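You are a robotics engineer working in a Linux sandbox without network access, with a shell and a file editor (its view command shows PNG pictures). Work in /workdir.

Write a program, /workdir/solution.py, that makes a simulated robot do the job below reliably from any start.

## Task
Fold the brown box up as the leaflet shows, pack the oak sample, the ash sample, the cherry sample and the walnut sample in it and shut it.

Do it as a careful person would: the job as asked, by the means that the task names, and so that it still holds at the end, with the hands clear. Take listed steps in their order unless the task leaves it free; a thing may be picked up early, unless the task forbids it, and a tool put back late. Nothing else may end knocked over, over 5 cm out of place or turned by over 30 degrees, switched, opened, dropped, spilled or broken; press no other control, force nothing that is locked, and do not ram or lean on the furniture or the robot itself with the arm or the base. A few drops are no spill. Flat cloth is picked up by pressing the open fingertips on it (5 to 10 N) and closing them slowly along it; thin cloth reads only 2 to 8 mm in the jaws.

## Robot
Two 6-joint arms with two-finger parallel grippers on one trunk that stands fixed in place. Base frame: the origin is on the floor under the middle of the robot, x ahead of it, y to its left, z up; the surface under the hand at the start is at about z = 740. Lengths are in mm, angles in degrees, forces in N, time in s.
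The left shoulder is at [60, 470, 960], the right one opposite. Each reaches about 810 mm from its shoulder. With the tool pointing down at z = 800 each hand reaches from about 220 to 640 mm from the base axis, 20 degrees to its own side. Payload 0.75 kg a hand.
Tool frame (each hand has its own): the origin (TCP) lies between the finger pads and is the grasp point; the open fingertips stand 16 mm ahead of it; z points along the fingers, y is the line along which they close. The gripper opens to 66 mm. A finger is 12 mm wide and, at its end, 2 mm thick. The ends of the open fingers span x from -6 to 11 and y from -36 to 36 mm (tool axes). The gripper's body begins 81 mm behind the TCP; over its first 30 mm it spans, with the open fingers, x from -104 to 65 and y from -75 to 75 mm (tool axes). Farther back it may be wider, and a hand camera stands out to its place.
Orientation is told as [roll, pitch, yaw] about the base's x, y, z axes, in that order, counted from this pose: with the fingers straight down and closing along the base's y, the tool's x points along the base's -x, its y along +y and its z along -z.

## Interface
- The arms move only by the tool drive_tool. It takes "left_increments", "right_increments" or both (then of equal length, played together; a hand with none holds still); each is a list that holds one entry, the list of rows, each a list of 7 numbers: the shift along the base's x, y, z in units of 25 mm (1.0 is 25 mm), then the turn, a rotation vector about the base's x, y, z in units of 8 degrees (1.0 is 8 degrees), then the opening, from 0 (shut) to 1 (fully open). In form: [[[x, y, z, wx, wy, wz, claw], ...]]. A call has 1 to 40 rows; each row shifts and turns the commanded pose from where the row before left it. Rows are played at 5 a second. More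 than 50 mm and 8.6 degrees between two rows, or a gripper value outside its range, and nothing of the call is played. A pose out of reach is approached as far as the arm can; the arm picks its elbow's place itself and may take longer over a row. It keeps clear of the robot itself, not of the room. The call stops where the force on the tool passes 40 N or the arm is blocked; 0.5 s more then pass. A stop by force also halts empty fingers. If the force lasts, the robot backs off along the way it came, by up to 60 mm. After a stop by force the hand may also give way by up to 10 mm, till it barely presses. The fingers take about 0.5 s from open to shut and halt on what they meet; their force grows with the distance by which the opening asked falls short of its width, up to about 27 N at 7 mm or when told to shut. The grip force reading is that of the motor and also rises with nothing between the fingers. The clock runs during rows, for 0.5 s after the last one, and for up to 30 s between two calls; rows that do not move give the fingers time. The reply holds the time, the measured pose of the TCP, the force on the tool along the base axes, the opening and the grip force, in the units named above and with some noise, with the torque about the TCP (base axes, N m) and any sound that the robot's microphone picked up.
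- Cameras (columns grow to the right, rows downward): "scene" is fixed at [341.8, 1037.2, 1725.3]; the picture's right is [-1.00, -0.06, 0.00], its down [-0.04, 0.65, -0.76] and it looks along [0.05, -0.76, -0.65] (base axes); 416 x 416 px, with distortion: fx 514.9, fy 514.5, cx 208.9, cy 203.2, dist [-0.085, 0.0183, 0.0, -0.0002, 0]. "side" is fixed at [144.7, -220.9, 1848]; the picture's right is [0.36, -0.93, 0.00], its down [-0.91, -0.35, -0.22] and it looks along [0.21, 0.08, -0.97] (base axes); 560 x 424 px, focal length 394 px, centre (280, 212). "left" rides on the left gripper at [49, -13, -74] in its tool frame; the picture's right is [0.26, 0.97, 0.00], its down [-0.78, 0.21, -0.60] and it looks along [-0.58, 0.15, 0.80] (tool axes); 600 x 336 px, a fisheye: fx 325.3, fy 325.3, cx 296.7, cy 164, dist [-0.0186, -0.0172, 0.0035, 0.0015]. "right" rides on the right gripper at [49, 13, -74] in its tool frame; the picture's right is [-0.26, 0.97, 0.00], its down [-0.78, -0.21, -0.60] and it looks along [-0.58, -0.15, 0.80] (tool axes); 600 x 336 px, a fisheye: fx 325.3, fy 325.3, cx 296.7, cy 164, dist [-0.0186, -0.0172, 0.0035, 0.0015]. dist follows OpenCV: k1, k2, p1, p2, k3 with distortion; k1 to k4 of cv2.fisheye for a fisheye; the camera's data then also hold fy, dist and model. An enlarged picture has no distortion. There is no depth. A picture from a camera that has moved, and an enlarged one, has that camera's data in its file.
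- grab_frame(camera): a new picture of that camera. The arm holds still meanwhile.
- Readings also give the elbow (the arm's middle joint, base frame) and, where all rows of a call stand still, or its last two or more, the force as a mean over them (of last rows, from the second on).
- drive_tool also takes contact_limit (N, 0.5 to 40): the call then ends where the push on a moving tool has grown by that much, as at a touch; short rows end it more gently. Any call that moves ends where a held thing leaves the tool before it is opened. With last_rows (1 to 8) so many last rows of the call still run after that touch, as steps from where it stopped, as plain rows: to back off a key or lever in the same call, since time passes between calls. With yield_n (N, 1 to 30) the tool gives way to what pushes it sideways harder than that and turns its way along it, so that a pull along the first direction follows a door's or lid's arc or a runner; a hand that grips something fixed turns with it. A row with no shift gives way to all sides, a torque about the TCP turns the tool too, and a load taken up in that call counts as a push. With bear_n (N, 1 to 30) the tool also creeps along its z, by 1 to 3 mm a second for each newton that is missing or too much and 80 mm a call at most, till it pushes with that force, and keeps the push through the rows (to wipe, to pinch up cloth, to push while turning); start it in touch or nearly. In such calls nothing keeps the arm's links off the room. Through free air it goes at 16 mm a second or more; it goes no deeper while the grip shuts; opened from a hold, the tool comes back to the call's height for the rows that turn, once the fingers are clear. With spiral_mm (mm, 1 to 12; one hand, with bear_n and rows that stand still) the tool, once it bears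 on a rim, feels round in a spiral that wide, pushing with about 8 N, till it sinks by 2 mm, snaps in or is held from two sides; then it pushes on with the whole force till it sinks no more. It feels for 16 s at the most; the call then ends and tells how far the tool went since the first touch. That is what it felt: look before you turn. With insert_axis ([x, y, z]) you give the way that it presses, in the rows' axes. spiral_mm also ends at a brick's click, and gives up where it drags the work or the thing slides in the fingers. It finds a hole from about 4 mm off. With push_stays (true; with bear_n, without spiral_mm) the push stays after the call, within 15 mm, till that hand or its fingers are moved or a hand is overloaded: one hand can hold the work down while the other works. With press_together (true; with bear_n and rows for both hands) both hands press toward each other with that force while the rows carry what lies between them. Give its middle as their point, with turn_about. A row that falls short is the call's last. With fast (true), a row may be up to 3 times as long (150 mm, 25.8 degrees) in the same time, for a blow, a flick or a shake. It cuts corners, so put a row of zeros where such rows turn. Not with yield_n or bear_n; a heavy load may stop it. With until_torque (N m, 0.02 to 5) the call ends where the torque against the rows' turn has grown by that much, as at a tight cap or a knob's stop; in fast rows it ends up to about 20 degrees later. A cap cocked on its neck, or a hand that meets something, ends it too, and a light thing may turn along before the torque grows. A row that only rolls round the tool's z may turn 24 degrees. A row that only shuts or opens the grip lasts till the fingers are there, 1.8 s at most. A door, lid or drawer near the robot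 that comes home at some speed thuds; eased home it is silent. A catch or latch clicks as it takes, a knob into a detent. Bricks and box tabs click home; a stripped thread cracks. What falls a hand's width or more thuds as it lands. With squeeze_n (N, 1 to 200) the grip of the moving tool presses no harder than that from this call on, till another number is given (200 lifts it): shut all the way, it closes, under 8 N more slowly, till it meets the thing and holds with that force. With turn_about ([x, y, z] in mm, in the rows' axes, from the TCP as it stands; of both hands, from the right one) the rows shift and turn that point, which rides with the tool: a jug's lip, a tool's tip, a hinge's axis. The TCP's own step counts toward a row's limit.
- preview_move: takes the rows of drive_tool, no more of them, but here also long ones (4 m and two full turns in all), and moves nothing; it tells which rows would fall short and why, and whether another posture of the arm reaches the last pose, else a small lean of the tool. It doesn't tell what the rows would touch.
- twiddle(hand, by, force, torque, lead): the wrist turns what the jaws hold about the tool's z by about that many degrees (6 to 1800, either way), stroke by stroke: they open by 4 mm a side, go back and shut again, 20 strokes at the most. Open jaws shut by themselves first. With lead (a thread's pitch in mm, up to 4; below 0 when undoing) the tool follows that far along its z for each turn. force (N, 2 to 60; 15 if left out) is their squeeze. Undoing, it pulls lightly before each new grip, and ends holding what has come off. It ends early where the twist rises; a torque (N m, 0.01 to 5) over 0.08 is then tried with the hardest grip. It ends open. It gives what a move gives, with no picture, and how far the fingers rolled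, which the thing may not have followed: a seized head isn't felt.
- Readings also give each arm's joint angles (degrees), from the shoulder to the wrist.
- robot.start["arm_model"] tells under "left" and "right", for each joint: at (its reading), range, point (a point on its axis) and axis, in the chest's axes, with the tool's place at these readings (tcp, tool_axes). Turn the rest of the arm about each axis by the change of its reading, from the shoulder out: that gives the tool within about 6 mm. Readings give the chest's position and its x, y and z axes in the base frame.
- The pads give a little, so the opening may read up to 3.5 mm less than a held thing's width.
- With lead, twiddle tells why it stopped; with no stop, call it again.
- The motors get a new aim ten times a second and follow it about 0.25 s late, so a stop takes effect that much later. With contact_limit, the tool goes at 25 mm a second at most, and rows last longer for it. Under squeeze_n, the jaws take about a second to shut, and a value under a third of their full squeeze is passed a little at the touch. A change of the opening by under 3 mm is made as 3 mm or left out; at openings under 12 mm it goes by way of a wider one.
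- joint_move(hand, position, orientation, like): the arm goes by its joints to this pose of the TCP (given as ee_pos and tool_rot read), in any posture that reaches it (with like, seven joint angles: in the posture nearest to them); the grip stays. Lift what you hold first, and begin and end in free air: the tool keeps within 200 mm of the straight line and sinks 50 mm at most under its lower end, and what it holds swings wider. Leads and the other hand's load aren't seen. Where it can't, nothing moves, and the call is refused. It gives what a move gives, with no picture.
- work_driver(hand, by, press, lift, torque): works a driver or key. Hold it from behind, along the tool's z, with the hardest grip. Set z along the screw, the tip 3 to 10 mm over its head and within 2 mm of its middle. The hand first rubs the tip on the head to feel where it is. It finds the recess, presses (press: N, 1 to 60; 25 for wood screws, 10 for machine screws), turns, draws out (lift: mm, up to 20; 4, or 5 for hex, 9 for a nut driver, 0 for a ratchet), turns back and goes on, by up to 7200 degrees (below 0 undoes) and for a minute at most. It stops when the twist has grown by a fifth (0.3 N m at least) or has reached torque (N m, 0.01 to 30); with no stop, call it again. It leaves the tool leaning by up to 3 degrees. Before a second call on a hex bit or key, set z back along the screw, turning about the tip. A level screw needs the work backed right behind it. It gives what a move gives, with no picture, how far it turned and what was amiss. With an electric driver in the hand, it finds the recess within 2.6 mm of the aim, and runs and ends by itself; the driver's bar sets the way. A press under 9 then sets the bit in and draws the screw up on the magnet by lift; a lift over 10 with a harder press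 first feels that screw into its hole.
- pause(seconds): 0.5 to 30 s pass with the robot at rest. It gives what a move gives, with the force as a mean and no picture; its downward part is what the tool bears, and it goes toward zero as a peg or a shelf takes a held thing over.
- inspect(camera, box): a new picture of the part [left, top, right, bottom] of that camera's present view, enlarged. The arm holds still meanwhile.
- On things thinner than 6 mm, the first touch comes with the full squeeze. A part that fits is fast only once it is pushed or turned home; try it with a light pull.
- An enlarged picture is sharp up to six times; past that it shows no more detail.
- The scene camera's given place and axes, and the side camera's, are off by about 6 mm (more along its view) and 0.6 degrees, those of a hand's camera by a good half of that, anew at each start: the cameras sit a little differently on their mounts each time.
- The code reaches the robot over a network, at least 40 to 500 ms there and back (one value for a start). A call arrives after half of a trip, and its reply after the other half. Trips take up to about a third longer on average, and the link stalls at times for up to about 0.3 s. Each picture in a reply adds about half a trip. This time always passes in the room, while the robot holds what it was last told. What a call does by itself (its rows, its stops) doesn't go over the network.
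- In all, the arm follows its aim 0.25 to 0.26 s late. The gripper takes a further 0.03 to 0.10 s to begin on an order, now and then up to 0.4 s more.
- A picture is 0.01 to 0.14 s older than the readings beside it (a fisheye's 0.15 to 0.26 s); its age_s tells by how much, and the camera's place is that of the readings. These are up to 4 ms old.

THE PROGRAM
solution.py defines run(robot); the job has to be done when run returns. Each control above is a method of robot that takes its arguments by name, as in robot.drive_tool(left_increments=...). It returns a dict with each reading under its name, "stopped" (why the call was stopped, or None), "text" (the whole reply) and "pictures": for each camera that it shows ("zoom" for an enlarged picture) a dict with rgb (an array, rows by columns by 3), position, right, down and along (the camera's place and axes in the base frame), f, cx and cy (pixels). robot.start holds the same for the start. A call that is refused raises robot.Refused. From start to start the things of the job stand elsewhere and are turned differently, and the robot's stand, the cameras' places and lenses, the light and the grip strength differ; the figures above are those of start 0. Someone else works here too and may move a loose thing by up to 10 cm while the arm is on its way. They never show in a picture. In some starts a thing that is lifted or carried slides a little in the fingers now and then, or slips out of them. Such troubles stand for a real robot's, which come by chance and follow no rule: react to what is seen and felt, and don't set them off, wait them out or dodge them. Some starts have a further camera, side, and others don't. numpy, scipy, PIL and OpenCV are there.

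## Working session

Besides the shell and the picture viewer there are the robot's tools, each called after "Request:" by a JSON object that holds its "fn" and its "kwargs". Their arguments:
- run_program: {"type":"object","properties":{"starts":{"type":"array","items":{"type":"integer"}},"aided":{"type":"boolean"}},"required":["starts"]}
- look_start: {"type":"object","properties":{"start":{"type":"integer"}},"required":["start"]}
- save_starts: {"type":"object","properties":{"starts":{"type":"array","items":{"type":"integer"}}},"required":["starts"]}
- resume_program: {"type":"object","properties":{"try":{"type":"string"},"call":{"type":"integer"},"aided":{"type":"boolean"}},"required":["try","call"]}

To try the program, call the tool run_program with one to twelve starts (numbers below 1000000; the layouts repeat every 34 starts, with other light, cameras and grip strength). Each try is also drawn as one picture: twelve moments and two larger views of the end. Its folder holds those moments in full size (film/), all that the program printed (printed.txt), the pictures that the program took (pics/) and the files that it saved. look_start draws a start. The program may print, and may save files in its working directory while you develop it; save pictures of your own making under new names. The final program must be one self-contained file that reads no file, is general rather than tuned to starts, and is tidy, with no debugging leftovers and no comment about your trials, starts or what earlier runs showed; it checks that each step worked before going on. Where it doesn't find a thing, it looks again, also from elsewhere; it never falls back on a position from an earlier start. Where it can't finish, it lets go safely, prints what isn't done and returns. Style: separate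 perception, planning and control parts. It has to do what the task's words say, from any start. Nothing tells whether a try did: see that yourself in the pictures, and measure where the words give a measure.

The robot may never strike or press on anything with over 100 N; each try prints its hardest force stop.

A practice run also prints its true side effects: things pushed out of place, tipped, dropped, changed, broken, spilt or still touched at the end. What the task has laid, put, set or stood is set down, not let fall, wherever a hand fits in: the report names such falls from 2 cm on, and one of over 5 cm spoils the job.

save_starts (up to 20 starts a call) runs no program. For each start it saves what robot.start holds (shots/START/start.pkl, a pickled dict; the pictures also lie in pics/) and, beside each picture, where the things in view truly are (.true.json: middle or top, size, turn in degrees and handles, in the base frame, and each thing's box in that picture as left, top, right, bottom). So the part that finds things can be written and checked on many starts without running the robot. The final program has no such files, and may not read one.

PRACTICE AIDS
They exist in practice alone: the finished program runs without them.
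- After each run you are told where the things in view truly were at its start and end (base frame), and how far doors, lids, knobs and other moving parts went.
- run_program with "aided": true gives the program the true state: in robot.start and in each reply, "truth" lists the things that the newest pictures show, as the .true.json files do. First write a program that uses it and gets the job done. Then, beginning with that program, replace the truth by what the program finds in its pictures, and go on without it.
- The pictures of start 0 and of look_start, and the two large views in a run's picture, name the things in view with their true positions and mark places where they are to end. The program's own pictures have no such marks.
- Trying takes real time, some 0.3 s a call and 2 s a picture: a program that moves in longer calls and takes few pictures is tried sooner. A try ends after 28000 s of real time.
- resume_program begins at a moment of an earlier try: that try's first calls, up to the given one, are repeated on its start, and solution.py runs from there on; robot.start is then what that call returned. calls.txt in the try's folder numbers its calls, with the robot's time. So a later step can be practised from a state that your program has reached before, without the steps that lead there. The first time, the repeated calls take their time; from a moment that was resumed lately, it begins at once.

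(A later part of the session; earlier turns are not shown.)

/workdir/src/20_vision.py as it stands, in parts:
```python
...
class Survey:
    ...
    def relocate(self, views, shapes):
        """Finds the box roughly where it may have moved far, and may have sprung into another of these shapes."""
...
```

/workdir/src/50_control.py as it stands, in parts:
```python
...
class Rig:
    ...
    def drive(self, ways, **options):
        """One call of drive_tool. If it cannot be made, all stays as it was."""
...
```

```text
truly, at the start (base frame, mm): brown box middle [392.0, 13.0, 741.0], turned 17.0 degrees; oak sample middle [385.0, 514.0, 750.0], turned 37.0 degrees; brown box inside top [392.0, 15.0, 743.0], turned 17.0 degrees; ash sample middle [534.0, -277.0, 750.0], turned -180.0 degrees; cherry sample middle [556.0, 391.0, 750.0], turned -18.0 degrees; walnut sample middle [650.0, -356.0, 750.0], turned -76.0 degrees; brown box right lid wing middle [423.0, 264.0, 741.0], turned to 0.0 degrees (shut 90.0, open 0.0); brown box right back ear middle [466.0, 157.0, 741.0], turned to 0.0 degrees (shut 90.0, open 0.0); brown box lid middle [326.0, 232.0, 741.0], turned to 0.0 degrees (shut 90.0, open 0.0); brown box back wall middle [359.0, 125.0, 741.0], turned to -0.0 degrees (shut 90.0, open 0.0); brown box left side middle [286.0, -19.0, 741.0], turned to 0.0 degrees (shut 90.0, open 0.0); brown box left front ear middle [320.0, -131.0, 741.0], turned to -0.0 degrees (shut 90.0, open 0.0); brown box lid flap middle [296.0, 334.0, 741.0], turned to 0.0 degrees (shut 90.0, open 0.0); brown box right side middle [499.0, 46.0, 741.0], turned to 0.0 degrees (shut 90.0, open 0.0); brown box left lid wing middle [228.0, 206.0, 741.0], turned to 0.0 degrees (shut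 90.0, open 0.0); brown box front wall middle [426.0, -98.0, 741.0], turned to -0.0 degrees (shut 90.0, open 0.0)
truly, at the end (base frame, mm): brown box middle [403.0, -70.0, 741.0], turned 0.0 degrees; brown box wall top middle [402.0, -159.0, 792.0], turned to 90.1 degrees (shut 90.0, open 0.0); brown box lid flap middle [402.0, -150.0, 768.0], turned to 86.5 degrees (shut 90.0, open 0.0); brown box front wall middle [402.0, -162.0, 767.0], turned to 89.4 degrees (shut 90.0, open 0.0); brown box inner wall middle [402.0, -155.0, 767.0], turned to 89.1 degrees (shut 90.0, open 0.0); brown box lid middle [403.0, -63.0, 790.0], turned to 93.2 degrees (shut 90.0, open 0.0); brown box right lid wing middle [481.0, -67.0, 771.0], turned to 101.4 degrees (shut 90.0, open 0.0); brown box right side middle [489.0, -71.0, 767.0], turned to 89.4 degrees (shut 90.0, open 0.0); brown box left side middle [316.0, -70.0, 767.0], turned to 89.4 degrees (shut 90.0, open 0.0); brown box back wall middle [403.0, 22.0, 767.0], turned to 87.6 degrees (shut 90.0, open 0.0); leaflet middle [775.0, -21.0, 873.0], turned -87.0 degrees
truly, parts that move: brown box right lid wing turns from 90 (shut) to 0 (open) degrees: 0 at the start, 0 to 172 on the way, 101.4 at the end; brown box right back ear turns from 90 (shut) to 0 (open) degrees: 0 at the start, -49 to 156.7 on the way, 89.3 at the end; brown box lid turns from 90 (shut) to 0 (open) degrees: 0 at the start, -1 to 93.2 on the way, 93.2 at the end; brown box back wall turns from 90 (shut) to 0 (open) degrees: -0 at the start, -0.3 to 90.5 on the way, 87.6 at the end; brown box left side turns from 90 (shut) to 0 (open) degrees: 0 at the start, 0 to 146.3 on the way, 89.4 at the end; brown box left front ear turns from 90 (shut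) to 0 (open) degrees: -0 at the start, -27.9 to 141.3 on the way, 89.6 at the end; brown box lid flap turns from 90 (shut) to 0 (open) degrees: 0 at the start, 0 to 107.7 on the way, 86.5 at the end; brown box right side turns from 90 (shut) to 0 (open) degrees: 0 at the start, 0 to 152.2 on the way, 89.4 at the end

start 129535: the program ran to its end; ended at 964 s after 470 calls; force stops 0; side effects: none; picture: runs/085_start129535/film.png
truly, at the start (base frame, mm): brown box middle [303.0, -35.0, 741.0], turned 14.0 degrees; oak sample middle [498.0, 356.0, 750.0], turned 4.0 degrees; brown box inside top [302.0, -34.0, 743.0], turned 14.0 degrees; ash sample middle [338.0, -299.0, 750.0], turned -54.0 degrees; cherry sample middle [474.0, 227.0, 750.0], turned -148.0 degrees; walnut sample middle [429.0, -270.0, 750.0], turned -65.0 degrees; brown box right back ear middle [382.0, 105.0, 741.0], turned to 0.0 degrees (shut 90.0, open 0.0); brown box back wall middle [274.0, 78.0, 741.0], turned to -0.0 degrees (shut 90.0, open 0.0); brown box right lid wing middle [343.0, 214.0, 741.0], turned to 0.0 degrees (shut 90.0, open 0.0); brown box inner wall middle [346.0, -203.0, 741.0], turned to 0.0 degrees (shut 90.0, open 0.0); brown box wall top middle [339.0, -176.0, 741.0], turned to -0.0 degrees (shut 90.0, open 0.0); brown box lid middle [246.0, 186.0, 741.0], turned to 0.0 degrees (shut 90.0, open 0.0); brown box right side middle [411.0, -8.0, 741.0], turned to 0.0 degrees (shut 90.0, open 0.0); brown box front wall middle [332.0, -149.0, 741.0], turned to -0.0 degrees (shut 90.0, open 0.0); brown box right front ear middle [440.0, -121.0, 741.0], turned to -0.0 degrees (shut 90.0, open 0.0); brown box left back ear middle [166.0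, 49.0, 741.0], turned to 0.0 degrees (shut 90.0, open 0.0)
truly, at the end (base frame, mm): brown box middle [393.0, -69.0, 741.0], turned 2.0 degrees; oak sample middle [419.0, -18.0, 753.0], turned -88.0 degrees; brown box inside top [393.0, -68.0, 743.0], turned 2.0 degrees; ash sample middle [423.0, -102.0, 753.0], turned 91.0 degrees; cherry sample middle [359.0, -20.0, 753.0], turned 91.0 degrees; walnut sample middle [360.0, -104.0, 753.0], turned -88.0 degrees; brown box wall top middle [395.0, -158.0, 792.0], turned to 87.8 degrees (shut 90.0, open 0.0); brown box lid flap middle [395.0, -150.0, 771.0], turned to 87.1 degrees (shut 90.0, open 0.0); brown box front wall middle [395.0, -161.0, 767.0], turned to 89.4 degrees (shut 90.0, open 0.0); brown box inner wall middle [395.0, -154.0, 767.0], turned to 91.3 degrees (shut 90.0, open 0.0); brown box left front ear middle [337.0, -159.0, 767.0], turned to 89.6 degrees (shut 90.0, open 0.0); brown box right front ear middle [452.0, -156.0, 767.0], turned to 89.6 degrees (shut 90.0, open 0.0); brown box lid middle [392.0, -62.0, 791.0], turned to 92.5 degrees (shut 90.0, open 0.0); brown box right lid wing middle [471.0, -63.0, 772.0], turned to 101.2 degrees (shut 90.0, open 0.0); brown box left lid wing middle [313.0, -68.0, 772.0], turned to 97.9 degrees (shut 90.0, open 0.0); brown box right side middle [479.0, -67.0, 767.0], turned to 89.8 degrees (shut 90.0, open 0.0)
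truly, parts that move: brown box right back ear turns from 90 (shut) to 0 (open) degrees: 0 at the start, -70.2 to 153.6 on the way, 89.4 at the end; brown box back wall turns from 90 (shut) to 0 (open) degrees: -0 at the start, -0.3 to 90.5 on the way, 87.5 at the end; brown box right lid wing turns from 90 (shut) to 0 (open) degrees: 0 at the start, 0 to 172 on the way, 101.2 at the end; brown box inner wall turns from 90 (shut) to 0 (open) degrees: 0 at the start, 0 to 108.2 on the way, 91.3 at the end; brown box wall top turns from 90 (shut) to 0 (open) degrees: -0 at the start, -0 to 102.8 on the way, 87.8 at the end; brown box lid turns from 90 (shut) to 0 (open) degrees: 0 at the start, -1 to 92.5 on the way, 92.5 at the end; brown box right side turns from 90 (shut) to 0 (open) degrees: 0 at the start, 0 to 158.4 on the way, 89.8 at the end; brown box front wall turns from 90 (shut) to 0 (open) degrees: -0 at the start, -0.3 to 90.5 on the way, 89.4 at the end

start 367706: the program ran to its end; ended at 1162 s after 567 calls; force stops 2, the hardest at 40 N; side effects: none; picture: runs/085_start367706/film.png
truly, at the start (base frame, mm): brown box middle [450.0, -118.0, 741.0], turned 33.0 degrees; oak sample middle [619.0, 347.0, 750.0], turned -23.0 degrees; brown box inside top [449.0, -117.0, 743.0], turned 33.0 degrees; ash sample middle [535.0, -373.0, 750.0], turned 34.0 degrees; cherry sample middle [312.0, 320.0, 750.0], turned 72.0 degrees; walnut sample middle [412.0, -495.0, 750.0], turned 19.0 degrees; brown box left side middle [357.0, -179.0, 741.0], turned to 0.0 degrees (shut 90.0, open 0.0); brown box left front ear middle [421.0, -277.0, 741.0], turned to -0.0 degrees (shut 90.0, open 0.0); brown box left back ear middle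 [294.0, -81.0, 741.0], turned to 0.0 degrees (shut 90.0, open 0.0); brown box front wall middle [514.0, -216.0, 741.0], turned to -0.0 degrees (shut 90.0, open 0.0); brown box wall top middle [529.0, -240.0, 741.0], turned to -0.0 degrees (shut 90.0, open 0.0); brown box inner wall middle [544.0, -263.0, 741.0], turned to 0.0 degrees (shut 90.0, open 0.0); brown box back wall middle [387.0, -20.0, 741.0], turned to -0.0 degrees (shut 90.0, open 0.0); brown box lid middle [326.0, 74.0, 741.0], turned to 0.0 degrees (shut 90.0, open 0.0); brown box left lid wing middle [239.0, 21.0, 741.0], turned to 0.0 degrees (shut 90.0, open 0.0); brown box right side middle [544.0, -57.0, 741.0], turned to 0.0 degrees (shut 90.0, open 0.0)
truly, at the end (base frame, mm): brown box middle [404.0, -68.0, 741.0], turned 2.0 degrees; oak sample middle [433.0, -18.0, 753.0], turned -87.0 degrees; brown box inside top [404.0, -66.0, 743.0], turned 2.0 degrees; ash sample middle [435.0, -97.0, 753.0], turned 92.0 degrees; cherry sample middle [373.0, -23.0, 753.0], turned 92.0 degrees; brown box wall top middle [407.0, -156.0, 792.0], turned to 90.0 degrees (shut 90.0, open 0.0); brown box front wall middle [407.0, -159.0, 767.0], turned to 89.4 degrees (shut 90.0, open 0.0); brown box inner wall middle [407.0, -152.0, 767.0], turned to 89.1 degrees (shut 90.0, open 0.0); brown box lid flap middle [407.0, -148.0, 767.0], turned to 86.5 degrees (shut 90.0, open 0.0); brown box lid middle [404.0, -61.0, 790.0], turned to 93.3 degrees (shut 90.0, open 0.0); brown box left lid wing middle [325.0, -67.0, 770.0], turned to 100.6 degrees (shut 90.0, open 0.0); brown box right lid wing middle [482.0, -61.0, 770.0], turned to 101.7 degrees (shut 90.0, open 0.0); brown box left side middle [317.0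, -71.0, 767.0], turned to 89.4 degrees (shut 90.0, open 0.0); brown box right side middle [491.0, -64.0, 767.0], turned to 89.4 degrees (shut 90.0, open 0.0); brown box back wall middle [400.0, 25.0, 767.0], turned to 88.0 degrees (shut 90.0, open 0.0); leaflet middle [718.0, 39.0, 873.0], turned -81.0 degrees
truly, parts that move: brown box left side turns from 90 (shut) to 0 (open) degrees: 0 at the start, 0 to 145 on the way, 89.4 at the end; brown box left front ear turns from 90 (shut) to 0 (open) degrees: -0 at the start, -24.3 to 140.6 on the way, 89.6 at the end; brown box left back ear turns from 90 (shut) to 0 (open) degrees: 0 at the start, -24.2 to 153.5 on the way, 89.5 at the end; brown box front wall turns from 90 (shut) to 0 (open) degrees: -0 at the start, -0.2 to 90.5 on the way, 89.4 at the end; brown box wall top turns from 90 (shut) to 0 (open) degrees: -0 at the start, -0 to 109.2 on the way, 90 at the end; brown box inner wall turns from 90 (shut) to 0 (open) degrees: 0 at the start, -0.3 to 112.5 on the way, 89.1 at the end; brown box back wall turns from 90 (shut) to 0 (open) degrees: -0 at the start, -0.2 to 90.5 on the way, 88 at the end; brown box lid turns from 90 (shut) to 0 (open) degrees: 0 at the start, -3.1 to 93.3 on the way, 93.3 at the end

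start 224193: the program ran to its end; ended at 998 s after 492 calls; force stops 0; side effects: none; picture: runs/085_start224193/film.png
truly, at the start (base frame, mm): brown box middle [347.0, -118.0, 741.0], turned -34.0 degrees; oak sample middle [415.0, 281.0, 750.0], turned -150.0 degrees; brown box inside top [347.0, -117.0, 743.0], turned -34.0 degrees; ash sample middle [243.0, -440.0, 750.0], turned -127.0 degrees; cherry sample middle [438.0, 440.0, 750.0], turned 110.0 degrees; walnut sample middle [539.0, -360.0, 750.0], turned 47.0 degrees; brown box right front ear middle [372.0, -278.0, 741.0], turned to -0.0 degrees (shut 90.0, open 0.0); brown box front wall middle [280.0, -215.0, 741.0], turned to -0.0 degrees (shut 90.0, open 0.0); brown box wall top middle [264.0, -238.0, 741.0], turned to -0.0 degrees (shut 90.0, open 0.0); brown box inner wall middle [249.0, -261.0, 741.0], turned to 0.0 degrees (shut 90.0, open 0.0); brown box left back ear middle [320.0, 41.0, 741.0], turned to 0.0 degrees (shut 90.0, open 0.0); brown box right side middle [439.0, -182.0, 741.0], turned to 0.0 degrees (shut 90.0, open 0.0); brown box left lid wing middle [394.0, 130.0, 741.0], turned to 0.0 degrees (shut 90.0, open 0.0); brown box left side middle [254.0, -55.0, 741.0], turned to 0.0 degrees (shut 90.0, open 0.0); brown box left front ear middle [188.0, -152.0, 741.0], turned to -0.0 degrees (shut 90.0, open 0.0); brown box back wall middle [413.0, -22.0, 741.0], turned to -0.0 degrees (shut 90.0, open 0.0)
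truly, at the end (base frame, mm): brown box middle [402.0, -65.0, 741.0], turned -1.0 degrees; cherry sample middle [374.0, -14.0, 753.0], turned 89.0 degrees; walnut sample middle [371.0, -97.0, 753.0], turned 88.0 degrees; brown box wall top middle [400.0, -154.0, 792.0], turned to 90.2 degrees (shut 90.0, open 0.0); brown box lid flap middle [401.0, -145.0, 770.0], turned to 86.9 degrees (shut 90.0, open 0.0); brown box front wall middle [400.0, -157.0, 767.0], turned to 89.4 degrees (shut 90.0, open 0.0); brown box inner wall middle [401.0, -150.0, 767.0], turned to 89.0 degrees (shut 90.0, open 0.0); brown box lid middle [402.0, -58.0, 791.0], turned to 92.8 degrees (shut 90.0, open 0.0); brown box left lid wing middle [324.0, -60.0, 772.0], turned to 101.4 degrees (shut 90.0, open 0.0); brown box right lid wing middle [480.0, -63.0, 772.0], turned to 101.7 degrees (shut 90.0, open 0.0); brown box left side middle [315.0, -64.0, 767.0], turned to 89.3 degrees (shut 90.0, open 0.0); brown box right side middle [489.0, -67.0, 767.0], turned to 89.3 degrees (shut 90.0, open 0.0); brown box back wall middle [404.0, 28.0, 767.0], turned to 87.6 degrees (shut 90.0, open 0.0); leaflet middle [735.0, -172.0, 873.0], turned -83.0 degrees
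truly, parts that move: brown box right front ear turns from 90 (shut) to 0 (open) degrees: -0 at the start, -30.9 to 147.6 on the way, 89.6 at the end; brown box front wall turns from 90 (shut) to 0 (open) degrees: -0 at the start, -0.2 to 90.5 on the way, 89.4 at the end; brown box wall top turns from 90 (shut) to 0 (open) degrees: -0 at the start, -0 to 111.2 on the way, 90.2 at the end; brown box inner wall turns from 90 (shut) to 0 (open) degrees: 0 at the start, -1.5 to 107 on the way, 89 at the end; brown box left back ear turns from 90 (shut) to 0 (open) degrees: 0 at the start, -34.2 to 153.2 on the way, 89.4 at the end; brown box right side turns from 90 (shut) to 0 (open) degrees: 0 at the start, 0 to 147.6 on the way, 89.3 at the end; brown box left lid wing turns from 90 (shut) to 0 (open) degrees: 0 at the start, 0 to 172 on the way, 101.4 at the end; brown box left side turns from 90 (shut) to 0 (open) degrees: 0 at the start, 0 to 148.3 on the way, 89.3 at the end

start 258126: the program ran to its end; ended at 1169 s after 521 calls; force stops 1, the hardest at 40 N; side effects: none; picture: runs/085_start258126/film.png
truly, at the start (base frame, mm): brown box middle [440.0, 14.0, 741.0], turned -170.0 degrees; oak sample middle [307.0, 247.0, 750.0], turned -8.0 degrees; brown box inside top [441.0, 12.0, 743.0], turned -170.0 degrees; ash sample middle [484.0, -466.0, 750.0], turned 29.0 degrees; cherry sample middle [496.0, 326.0, 750.0], turned -113.0 degrees; walnut sample middle [311.0, -475.0, 750.0], turned -152.0 degrees; brown box right back ear middle [351.0, -121.0, 741.0], turned to 0.0 degrees (shut 90.0, open 0.0); brown box right lid wing middle [382.0, -232.0, 741.0], turned to 0.0 degrees (shut 90.0, open 0.0); brown box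 right side middle [330.0, -6.0, 741.0], turned to 0.0 degrees (shut 90.0, open 0.0); brown box right front ear middle [310.0, 109.0, 741.0], turned to -0.0 degrees (shut 90.0, open 0.0); brown box back wall middle [461.0, -101.0, 741.0], turned to -0.0 degrees (shut 90.0, open 0.0); brown box lid middle [481.0, -211.0, 741.0], turned to 0.0 degrees (shut 90.0, open 0.0); brown box front wall middle [419.0, 129.0, 741.0], turned to -0.0 degrees (shut 90.0, open 0.0); brown box wall top middle [414.0, 157.0, 741.0], turned to -0.0 degrees (shut 90.0, open 0.0); brown box inner wall middle [409.0, 184.0, 741.0], turned to 0.0 degrees (shut 90.0, open 0.0); brown box lid flap middle [500.0, -316.0, 741.0], turned to 0.0 degrees (shut 90.0, open 0.0)
truly, at the end (base frame, mm): brown box middle [396.0, 61.0, 741.0], turned 178.0 degrees; oak sample middle [427.0, 95.0, 753.0], turned -91.0 degrees; brown box inside top [395.0, 59.0, 743.0], turned 178.0 degrees; ash sample middle [424.0, 14.0, 753.0], turned 88.0 degrees; cherry sample middle [366.0, 95.0, 753.0], turned 89.0 degrees; walnut sample middle [364.0, 13.0, 753.0], turned 89.0 degrees; brown box wall top middle [398.0, 149.0, 792.0], turned to 90.1 degrees (shut 90.0, open 0.0); brown box front wall middle [398.0, 153.0, 767.0], turned to 89.4 degrees (shut 90.0, open 0.0); brown box inner wall middle [398.0, 145.0, 767.0], turned to 89.1 degrees (shut 90.0, open 0.0); brown box left front ear middle [455.0, 147.0, 767.0], turned to 89.6 degrees (shut 90.0, open 0.0); brown box right front ear middle [340.0, 151.0, 767.0], turned to 89.6 degrees (shut 90.0, open 0.0); brown box lid flap middle [386.0, -264.0, 759.0], turned to 59.7 degrees (shut 90.0, open 0.0); brown box left side middle [482.0, 58.0, 767.0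], turned to 89.3 degrees (shut 90.0, open 0.0); brown box right side middle [309.0, 63.0, 767.0], turned to 89.3 degrees (shut 90.0, open 0.0); brown box left back ear middle [452.0, -30.0, 767.0], turned to 87.3 degrees (shut 90.0, open 0.0); brown box right back ear middle [334.0, -27.0, 767.0], turned to 88.1 degrees (shut 90.0, open 0.0)
truly, parts that move: brown box right back ear turns from 90 (shut) to 0 (open) degrees: 0 at the start, -25.9 to 152 on the way, 88.1 at the end; brown box right lid wing turns from 90 (shut) to 0 (open) degrees: 0 at the start, 0 to 166.2 on the way, 95.8 at the end; brown box right side turns from 90 (shut) to 0 (open) degrees: 0 at the start, 0 to 145.6 on the way, 89.3 at the end; brown box right front ear turns from 90 (shut) to 0 (open) degrees: -0 at the start, -25.9 to 139.8 on the way, 89.6 at the end; brown box back wall turns from 90 (shut) to 0 (open) degrees: -0 at the start, -0.2 to 38.7 on the way, 11.1 at the end; brown box lid turns from 90 (shut) to 0 (open) degrees: 0 at the start, -39.9 to 10.4 on the way, -14.3 at the end; brown box front wall turns from 90 (shut) to 0 (open) degrees: -0 at the start, -0.2 to 90.5 on the way, 89.4 at the end; brown box wall top turns from 90 (shut) to 0 (open) degrees: -0 at the start, -0 to 110.1 on the way, 90.1 at the end

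start 524075: the program ran to its end; ended at 1033 s after 461 calls; force stops 0; side effects: none; picture: runs/085_start524075/film.png
truly, at the start (base frame, mm): brown box middle [364.0, -117.0, 741.0], turned 5.0 degrees; oak sample middle [235.0, 305.0, 750.0], turned 142.0 degrees; brown box inside top [364.0, -116.0, 743.0], turned 5.0 degrees; ash sample middle [291.0, -445.0, 750.0], turned 150.0 degrees; cherry sample middle [386.0, 359.0, 750.0], turned -78.0 degrees; walnut sample middle [497.0, -462.0, 750.0], turned -22.0 degrees; brown box inner wall middle [380.0, -290.0, 741.0], turned to 0.0 degrees (shut 90.0, open 0.0); brown box wall top middle [377.0, -262.0, 741.0], turned to -0.0 degrees (shut 90.0, open 0.0); brown box front wall middle [375.0, -234.0, 741.0], turned to -0.0 degrees (shut 90.0, open 0.0); brown box left front ear middle [264.0, -244.0, 741.0], turned to -0.0 degrees (shut 90.0, open 0.0); brown box right front ear middle [486.0, -224.0, 741.0], turned to -0.0 degrees (shut 90.0, open 0.0); brown box left side middle [253.0, -128.0, 741.0], turned to 0.0 degrees (shut 90.0, open 0.0); brown box left lid wing middle [241.0, 104.0, 741.0], turned to 0.0 degrees (shut 90.0, open 0.0); brown box lid middle [343.0, 110.0, 741.0], turned to 0.0 degrees (shut 90.0, open 0.0); brown box left back ear middle [242.0, -12.0, 741.0], turned to 0.0 degrees (shut 90.0, open 0.0); brown box back wall middle [353.0, -1.0, 741.0], turned to -0.0 degrees (shut 90.0, open 0.0)
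truly, at the end (base frame, mm): brown box middle [399.0, -73.0, 741.0], turned 1.0 degrees; cherry sample middle [369.0, -20.0, 753.0], turned -90.0 degrees; walnut sample middle [368.0, -106.0, 753.0], turned 90.0 degrees; brown box wall top middle [401.0, -162.0, 792.0], turned to 90.1 degrees (shut 90.0, open 0.0); brown box lid flap middle [401.0, -153.0, 770.0], turned to 87.0 degrees (shut 90.0, open 0.0); brown box front wall middle [401.0, -165.0, 767.0], turned to 89.4 degrees (shut 90.0, open 0.0); brown box inner wall middle [401.0, -158.0, 767.0], turned to 89.1 degrees (shut 90.0, open 0.0); brown box lid middle [399.0, -66.0, 791.0], turned to 92.7 degrees (shut 90.0, open 0.0); brown box left lid wing middle [321.0, -71.0, 772.0], turned to 101.9 degrees (shut 90.0, open 0.0); brown box right lid wing middle [477.0, -68.0, 772.0], turned to 101.9 degrees (shut 90.0, open 0.0); brown box left side middle [312.0, -75.0, 767.0], turned to 89.3 degrees (shut 90.0, open 0.0); brown box right side middle [485.0, -72.0, 767.0], turned to 91.2 degrees (shut 90.0, open 0.0); brown box back wall middle [398.0, 19.0, 767.0], turned to 87.5 degrees (shut 90.0, open 0.0); leaflet middle [686.0, -145.0, 873.0], turned -88.0 degrees
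truly, parts that move: brown box inner wall turns from 90 (shut) to 0 (open) degrees: 0 at the start, -1.5 to 108.2 on the way, 89.1 at the end; brown box wall top turns from 90 (shut) to 0 (open) degrees: -0 at the start, -0 to 108.9 on the way, 90.1 at the end; brown box front wall turns from 90 (shut) to 0 (open) degrees: -0 at the start, -0.2 to 90.5 on the way, 89.4 at the end; brown box left front ear turns from 90 (shut) to 0 (open) degrees: -0 at the start, -11.7 to 140.7 on the way, 89.6 at the end; brown box right front ear turns from 90 (shut) to 0 (open) degrees: -0 at the start, -13.4 to 146.5 on the way, 89.6 at the end; brown box left side turns from 90 (shut) to 0 (open) degrees: 0 at the start, 0 to 140.2 on the way, 89.3 at the end; brown box left lid wing turns from 90 (shut) to 0 (open) degrees: 0 at the start, 0 to 171.7 on the way, 101.9 at the end; brown box lid turns from 90 (shut) to 0 (open) degrees: 0 at the start, -0.8 to 92.7 on the way, 92.7 at the end

start 876265: the program ran to its end; ended at 1252 s after 504 calls; force stops 0; side effects: none; picture: runs/085_start876265/film.png
truly, at the start (base frame, mm): brown box middle [338.0, -18.0, 741.0], turned 167.0 degrees; oak sample middle [486.0, 413.0, 750.0], turned 109.0 degrees; brown box inside top [337.0, -19.0, 743.0], turned 167.0 degrees; ash sample middle [461.0, -334.0, 750.0], turned -145.0 degrees; cherry sample middle [246.0, 212.0, 750.0], turned 1.0 degrees; walnut sample middle [447.0, -457.0, 750.0], turned 121.0 degrees; brown box back wall middle [312.0, -132.0, 741.0], turned to -0.0 degrees (shut 90.0, open 0.0); brown box left back ear middle [421.0, -156.0, 741.0], turned to 0.0 degrees (shut 90.0, open 0.0); brown box lid middle [287.0, -240.0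, 741.0], turned to 0.0 degrees (shut 90.0, open 0.0); brown box right back ear middle [203.0, -106.0, 741.0], turned to 0.0 degrees (shut 90.0, open 0.0); brown box left lid wing middle [386.0, -266.0, 741.0], turned to 0.0 degrees (shut 90.0, open 0.0); brown box right front ear middle [255.0, 122.0, 741.0], turned to -0.0 degrees (shut 90.0, open 0.0); brown box left side middle [447.0, -42.0, 741.0], turned to 0.0 degrees (shut 90.0, open 0.0); brown box right lid wing middle [188.0, -221.0, 741.0], turned to 0.0 degrees (shut 90.0, open 0.0); brown box right side middle [229.0, 7.0, 741.0], turned to 0.0 degrees (shut 90.0, open 0.0); brown box front wall middle [363.0, 96.0, 741.0], turned to -0.0 degrees (shut 90.0, open 0.0)
truly, at the end (base frame, mm): brown box middle [389.0, 76.0, 741.0], turned 177.0 degrees; brown box inside top [389.0, 74.0, 743.0], turned 177.0 degrees; brown box wall top middle [393.0, 164.0, 792.0], turned to 89.6 degrees (shut 90.0, open 0.0); brown box lid flap middle [392.0, 156.0, 770.0], turned to 86.9 degrees (shut 90.0, open 0.0); brown box front wall middle [393.0, 168.0, 767.0], turned to 89.4 degrees (shut 90.0, open 0.0); brown box inner wall middle [393.0, 161.0, 767.0], turned to 89.6 degrees (shut 90.0, open 0.0); brown box lid middle [388.0, 69.0, 791.0], turned to 92.8 degrees (shut 90.0, open 0.0); brown box right lid wing middle [311.0, 76.0, 772.0], turned to 102.0 degrees (shut 90.0, open 0.0); brown box right side middle [302.0, 80.0, 767.0], turned to 89.3 degrees (shut 90.0, open 0.0); brown box left side middle [475.0, 72.0, 767.0], turned to 89.3 degrees (shut 90.0, open 0.0); brown box back wall middle [385.0, -17.0, 767.0], turned to 87.6 degrees (shut 90.0, open 0.0); leaflet middle [725.0, -31.0, 873.0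], turned -98.0 degrees
truly, parts that move: brown box back wall turns from 90 (shut) to 0 (open) degrees: -0 at the start, -0.2 to 90.5 on the way, 87.6 at the end; brown box left back ear turns from 90 (shut) to 0 (open) degrees: 0 at the start, -28.3 to 155 on the way, 89.4 at the end; brown box lid turns from 90 (shut) to 0 (open) degrees: 0 at the start, -0.9 to 92.8 on the way, 92.8 at the end; brown box right back ear turns from 90 (shut) to 0 (open) degrees: 0 at the start, -28.3 to 155.5 on the way, 89.4 at the end; brown box left lid wing turns from 90 (shut) to 0 (open) degrees: 0 at the start, 0 to 172 on the way, 102.2 at the end; brown box right front ear turns from 90 (shut) to 0 (open) degrees: -0 at the start, -28.3 to 140.2 on the way, 89.6 at the end; brown box left side turns from 90 (shut) to 0 (open) degrees: 0 at the start, 0 to 147 on the way, 89.3 at the end; brown box right lid wing turns from 90 (shut) to 0 (open) degrees: 0 at the start, 0 to 172 on the way, 102 at the end

start 869423: the program ran to its end; ended at 1088 s after 523 calls; force stops 0; side effects: sample box lid is still touched; picture: runs/085_start869423/film.png
truly, at the start (base frame, mm): brown box middle [366.0, -12.0, 741.0], turned -4.0 degrees; oak sample middle [249.0, 384.0, 750.0], turned 12.0 degrees; brown box inside top [366.0, -10.0, 743.0], turned -4.0 degrees; ash sample middle [355.0, -348.0, 750.0], turned 64.0 degrees; cherry sample middle [621.0, 335.0, 750.0], turned -127.0 degrees; walnut sample middle [545.0, -318.0, 750.0], turned -18.0 degrees; brown box inner wall middle [353.0, -184.0, 741.0], turned to 0.0 degrees (shut 90.0, open 0.0); brown box wall top middle [355.0, -156.0, 741.0], turned to -0.0 degrees (shut 90.0,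 open 0.0); brown box front wall middle [357.0, -128.0, 741.0], turned to -0.0 degrees (shut 90.0, open 0.0); brown box right front ear middle [468.0, -137.0, 741.0], turned to -0.0 degrees (shut 90.0, open 0.0); brown box lid middle [383.0, 216.0, 741.0], turned to 0.0 degrees (shut 90.0, open 0.0); brown box left front ear middle [246.0, -121.0, 741.0], turned to -0.0 degrees (shut 90.0, open 0.0); brown box right side middle [477.0, -20.0, 741.0], turned to 0.0 degrees (shut 90.0, open 0.0); brown box back wall middle [375.0, 105.0, 741.0], turned to -0.0 degrees (shut 90.0, open 0.0); brown box left lid wing middle [282.0, 227.0, 741.0], turned to 0.0 degrees (shut 90.0, open 0.0); brown box right lid wing middle [485.0, 212.0, 741.0], turned to 0.0 degrees (shut 90.0, open 0.0)
truly, at the end (base frame, mm): brown box middle [400.0, -77.0, 741.0], turned 2.0 degrees; oak sample middle [438.0, -58.0, 753.0], turned 85.0 degrees; brown box inside top [400.0, -76.0, 743.0], turned 2.0 degrees; ash sample middle [431.0, -123.0, 753.0], turned 85.0 degrees; cherry sample middle [360.0, -60.0, 753.0], turned 99.0 degrees; walnut sample middle [371.0, -125.0, 753.0], turned 99.0 degrees; brown box lid middle [399.0, -25.0, 827.0], turned to 98.0 degrees (shut 90.0, open 0.0); brown box left lid wing middle [332.0, -37.0, 818.0], turned to 140.2 degrees (shut 90.0, open 0.0); brown box right lid wing middle [466.0, -33.0, 818.0], turned to 140.1 degrees (shut 90.0, open 0.0); brown box back wall middle [397.0, 31.0, 760.0], turned to 48.7 degrees (shut 90.0, open 0.0); brown box left back ear middle [334.0, -9.0, 766.0], turned to 128.7 degrees (shut 90.0, open 0.0); brown box lid flap middle [401.0, -116.0, 865.0], turned to 58.6 degrees (shut 90.0, open 0.0); brown box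 right back ear middle [462.0, -5.0, 766.0], turned to 128.8 degrees (shut 90.0, open 0.0); brown box wall top middle [403.0, -166.0, 791.0], turned to 93.8 degrees (shut 90.0, open 0.0); brown box left side middle [314.0, -80.0, 767.0], turned to 90.7 degrees (shut 90.0, open 0.0); brown box front wall middle [403.0, -169.0, 767.0], turned to 89.5 degrees (shut 90.0, open 0.0)
truly, parts that move: brown box inner wall turns from 90 (shut) to 0 (open) degrees: 0 at the start, -1.5 to 111 on the way, 85.3 at the end; brown box wall top turns from 90 (shut) to 0 (open) degrees: -0 at the start, -0 to 110.6 on the way, 93.8 at the end; brown box front wall turns from 90 (shut) to 0 (open) degrees: -0 at the start, -0.2 to 90.5 on the way, 89.5 at the end; brown box right front ear turns from 90 (shut) to 0 (open) degrees: -0 at the start, -45 to 148.9 on the way, 89.6 at the end; brown box lid turns from 90 (shut) to 0 (open) degrees: 0 at the start, -1 to 104 on the way, 98 at the end; brown box left front ear turns from 90 (shut) to 0 (open) degrees: -0 at the start, -32.8 to 138.3 on the way, 89.6 at the end; brown box right side turns from 90 (shut) to 0 (open) degrees: 0 at the start, 0 to 151.2 on the way, 90.8 at the end; brown box back wall turns from 90 (shut) to 0 (open) degrees: -0 at the start, -0.2 to 90.5 on the way, 48.7 at the end

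start 953478: the program ran to its end; ended at 1007 s after 495 calls; force stops 0; side effects: none; picture: runs/085_start953478/film.png
truly, at the start (base frame, mm): brown box middle [340.0, -103.0, 741.0], turned -12.0 degrees; oak sample middle [594.0, 124.0, 750.0], turned 124.0 degrees; brown box inside top [340.0, -101.0, 743.0], turned -12.0 degrees; ash sample middle [544.0, -293.0, 750.0], turned -76.0 degrees; cherry sample middle [605.0, 392.0, 750.0], turned -151.0 degrees; walnut sample middle [423.0, -435.0, 750.0], turned 93.0 degrees; brown box left back ear middle [254.0, 33.0, 741.0], turned to 0.0 degrees (shut 90.0, open 0.0); brown box left lid wing middle [287.0, 144.0, 741.0], turned to 0.0 degrees (shut 90.0, open 0.0); brown box back wall middle [363.0, 12.0, 741.0], turned to -0.0 degrees (shut 90.0, open 0.0); brown box lid middle [386.0, 121.0, 741.0], turned to 0.0 degrees (shut 90.0, open 0.0); brown box front wall middle [316.0, -217.0, 741.0], turned to -0.0 degrees (shut 90.0, open 0.0); brown box wall top middle [311.0, -245.0, 741.0], turned to -0.0 degrees (shut 90.0, open 0.0); brown box left side middle [231.0, -80.0, 741.0], turned to 0.0 degrees (shut 90.0, open 0.0); brown box inner wall middle [305.0, -272.0, 741.0], turned to 0.0 degrees (shut 90.0, open 0.0); brown box left front ear middle [207.0, -196.0, 741.0], turned to -0.0 degrees (shut 90.0, open 0.0); brown box right front ear middle [426.0, -240.0, 741.0], turned to -0.0 degrees (shut 90.0, open 0.0)
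truly, at the end (base frame, mm): brown box middle [398.0, -69.0, 741.0], turned -3.0 degrees; cherry sample middle [370.0, -20.0, 753.0], turned 87.0 degrees; walnut sample middle [364.0, -96.0, 753.0], turned 87.0 degrees; brown box wall top middle [394.0, -157.0, 791.0], turned to 90.7 degrees (shut 90.0, open 0.0); brown box lid flap middle [395.0, -149.0, 768.0], turned to 86.4 degrees (shut 90.0, open 0.0); brown box front wall middle [394.0, -161.0, 767.0], turned to 89.4 degrees (shut 90.0, open 0.0); brown box inner wall middle [394.0, -154.0, 767.0], turned to 88.5 degrees (shut 90.0, open 0.0); brown box lid middle [399.0, -62.0, 790.0], turned to 93.3 degrees (shut 90.0, open 0.0); brown box right lid wing middle [477.0, -69.0, 771.0], turned to 101.5 degrees (shut 90.0, open 0.0); brown box left lid wing middle [320.0, -61.0, 771.0], turned to 100.1 degrees (shut 90.0, open 0.0); brown box right side middle [485.0, -73.0, 767.0], turned to 89.4 degrees (shut 90.0, open 0.0); brown box left side middle [312.0, -65.0, 767.0], turned to 89.4 degrees (shut 90.0, open 0.0); brown box back wall middle [403.0, 23.0, 767.0], turned to 87.6 degrees (shut 90.0, open 0.0); leaflet middle [785.0, -51.0, 873.0], turned -93.0 degrees
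truly, parts that move: brown box left back ear turns from 90 (shut) to 0 (open) degrees: 0 at the start, -27.9 to 150.4 on the way, 89.4 at the end; brown box left lid wing turns from 90 (shut) to 0 (open) degrees: 0 at the start, 0 to 170.3 on the way, 100.1 at the end; brown box back wall turns from 90 (shut) to 0 (open) degrees: -0 at the start, -0.2 to 90.5 on the way, 87.6 at the end; brown box lid turns from 90 (shut) to 0 (open) degrees: 0 at the start, -1 to 93.3 on the way, 93.3 at the end; brown box front wall turns from 90 (shut) to 0 (open) degrees: -0 at the start, -0.2 to 90.5 on the way, 89.4 at the end; brown box wall top turns from 90 (shut) to 0 (open) degrees: -0 at the start, -0 to 111.6 on the way, 90.7 at the end; brown box left side turns from 90 (shut) to 0 (open) degrees: 0 at the start, 0 to 146.7 on the way, 89.4 at the end; brown box inner wall turns from 90 (shut) to 0 (open) degrees: 0 at the start, -1.4 to 108.8 on the way, 88.5 at the end
```

```bash
cd /workdir
for d in runs/085_*; do echo "## ${d#runs/085_start}"; grep -E "INJECT|While|FAILED|Traceback|Error|Only|front stands" $d/out.txt | cut -c1-120 | grep -v "held thing\|: injected" ; done
```

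```text
## 129535
INJECT abort (16, 'swing<raise_back', 3)
## 224193
INJECT abort (9, 'roll_front<attempt', 14)
INJECT abort (13, 'sweep<fold_up', 2)
## 232585
INJECT deaf
The front stands, but not both of its tabs were heard to click.
## 258126
INJECT move
While shutting the box: the box has moved.
While shutting the box: stopped in row 5 (right hand): the force on the tool passed its limit at 40 N (the readings are 
While shutting the box: the lid does not stay shut.
FAILED 22 shutting the box
## 367706
While raising the near side: stopped in row 2 (right hand): the force on the tool passed its limit at 40 N (the readings
While folding the flap: stopped in row 6 (left hand): the force on the tool passed its limit at 40 N (the readings are f
INJECT abort (16, 'lift_lid<raise_back', 3)
While raising the back wall: the back stays at only 2 degrees.
INJECT abort (22, 'swing<lower_lid', 3)
## 524075
INJECT abort (9, 'pinch_roll<roll_front', 4)
INJECT abort (12, 'sweep<fold_up', 4)
## 695463
INJECT shift oak
INJECT shift oak
INJECT shift ash
INJECT shift cherry
INJECT miss
## 791546
INJECT abort (22, 'tuck_flap<shut', 3)
While shutting the box: the lid does not stay shut.
While shutting the box: stopped in row 33 (left hand): the force on the tool passed its limit at 44 N (the readings are 
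FAILED 22 shutting the box
## 869423
INJECT abort (22, 'lower_lid<shut', 1)
While shutting the box: the box has moved.
While shutting the box: the lid's wings do not go in.
FAILED 22 shutting the box
## 876265
INJECT abort (14, 'fold_ear<fold_back_ear', 2)
INJECT abort (16, 'swing<raise_back', 3)
## 923910
INJECT abort (22, 'tuck_flap<shut', 8)
## 953478
INJECT abort (5, 'fold_ear<fold_front_ear', 2)
INJECT move
While rolling the front wall over: the box has moved.
```

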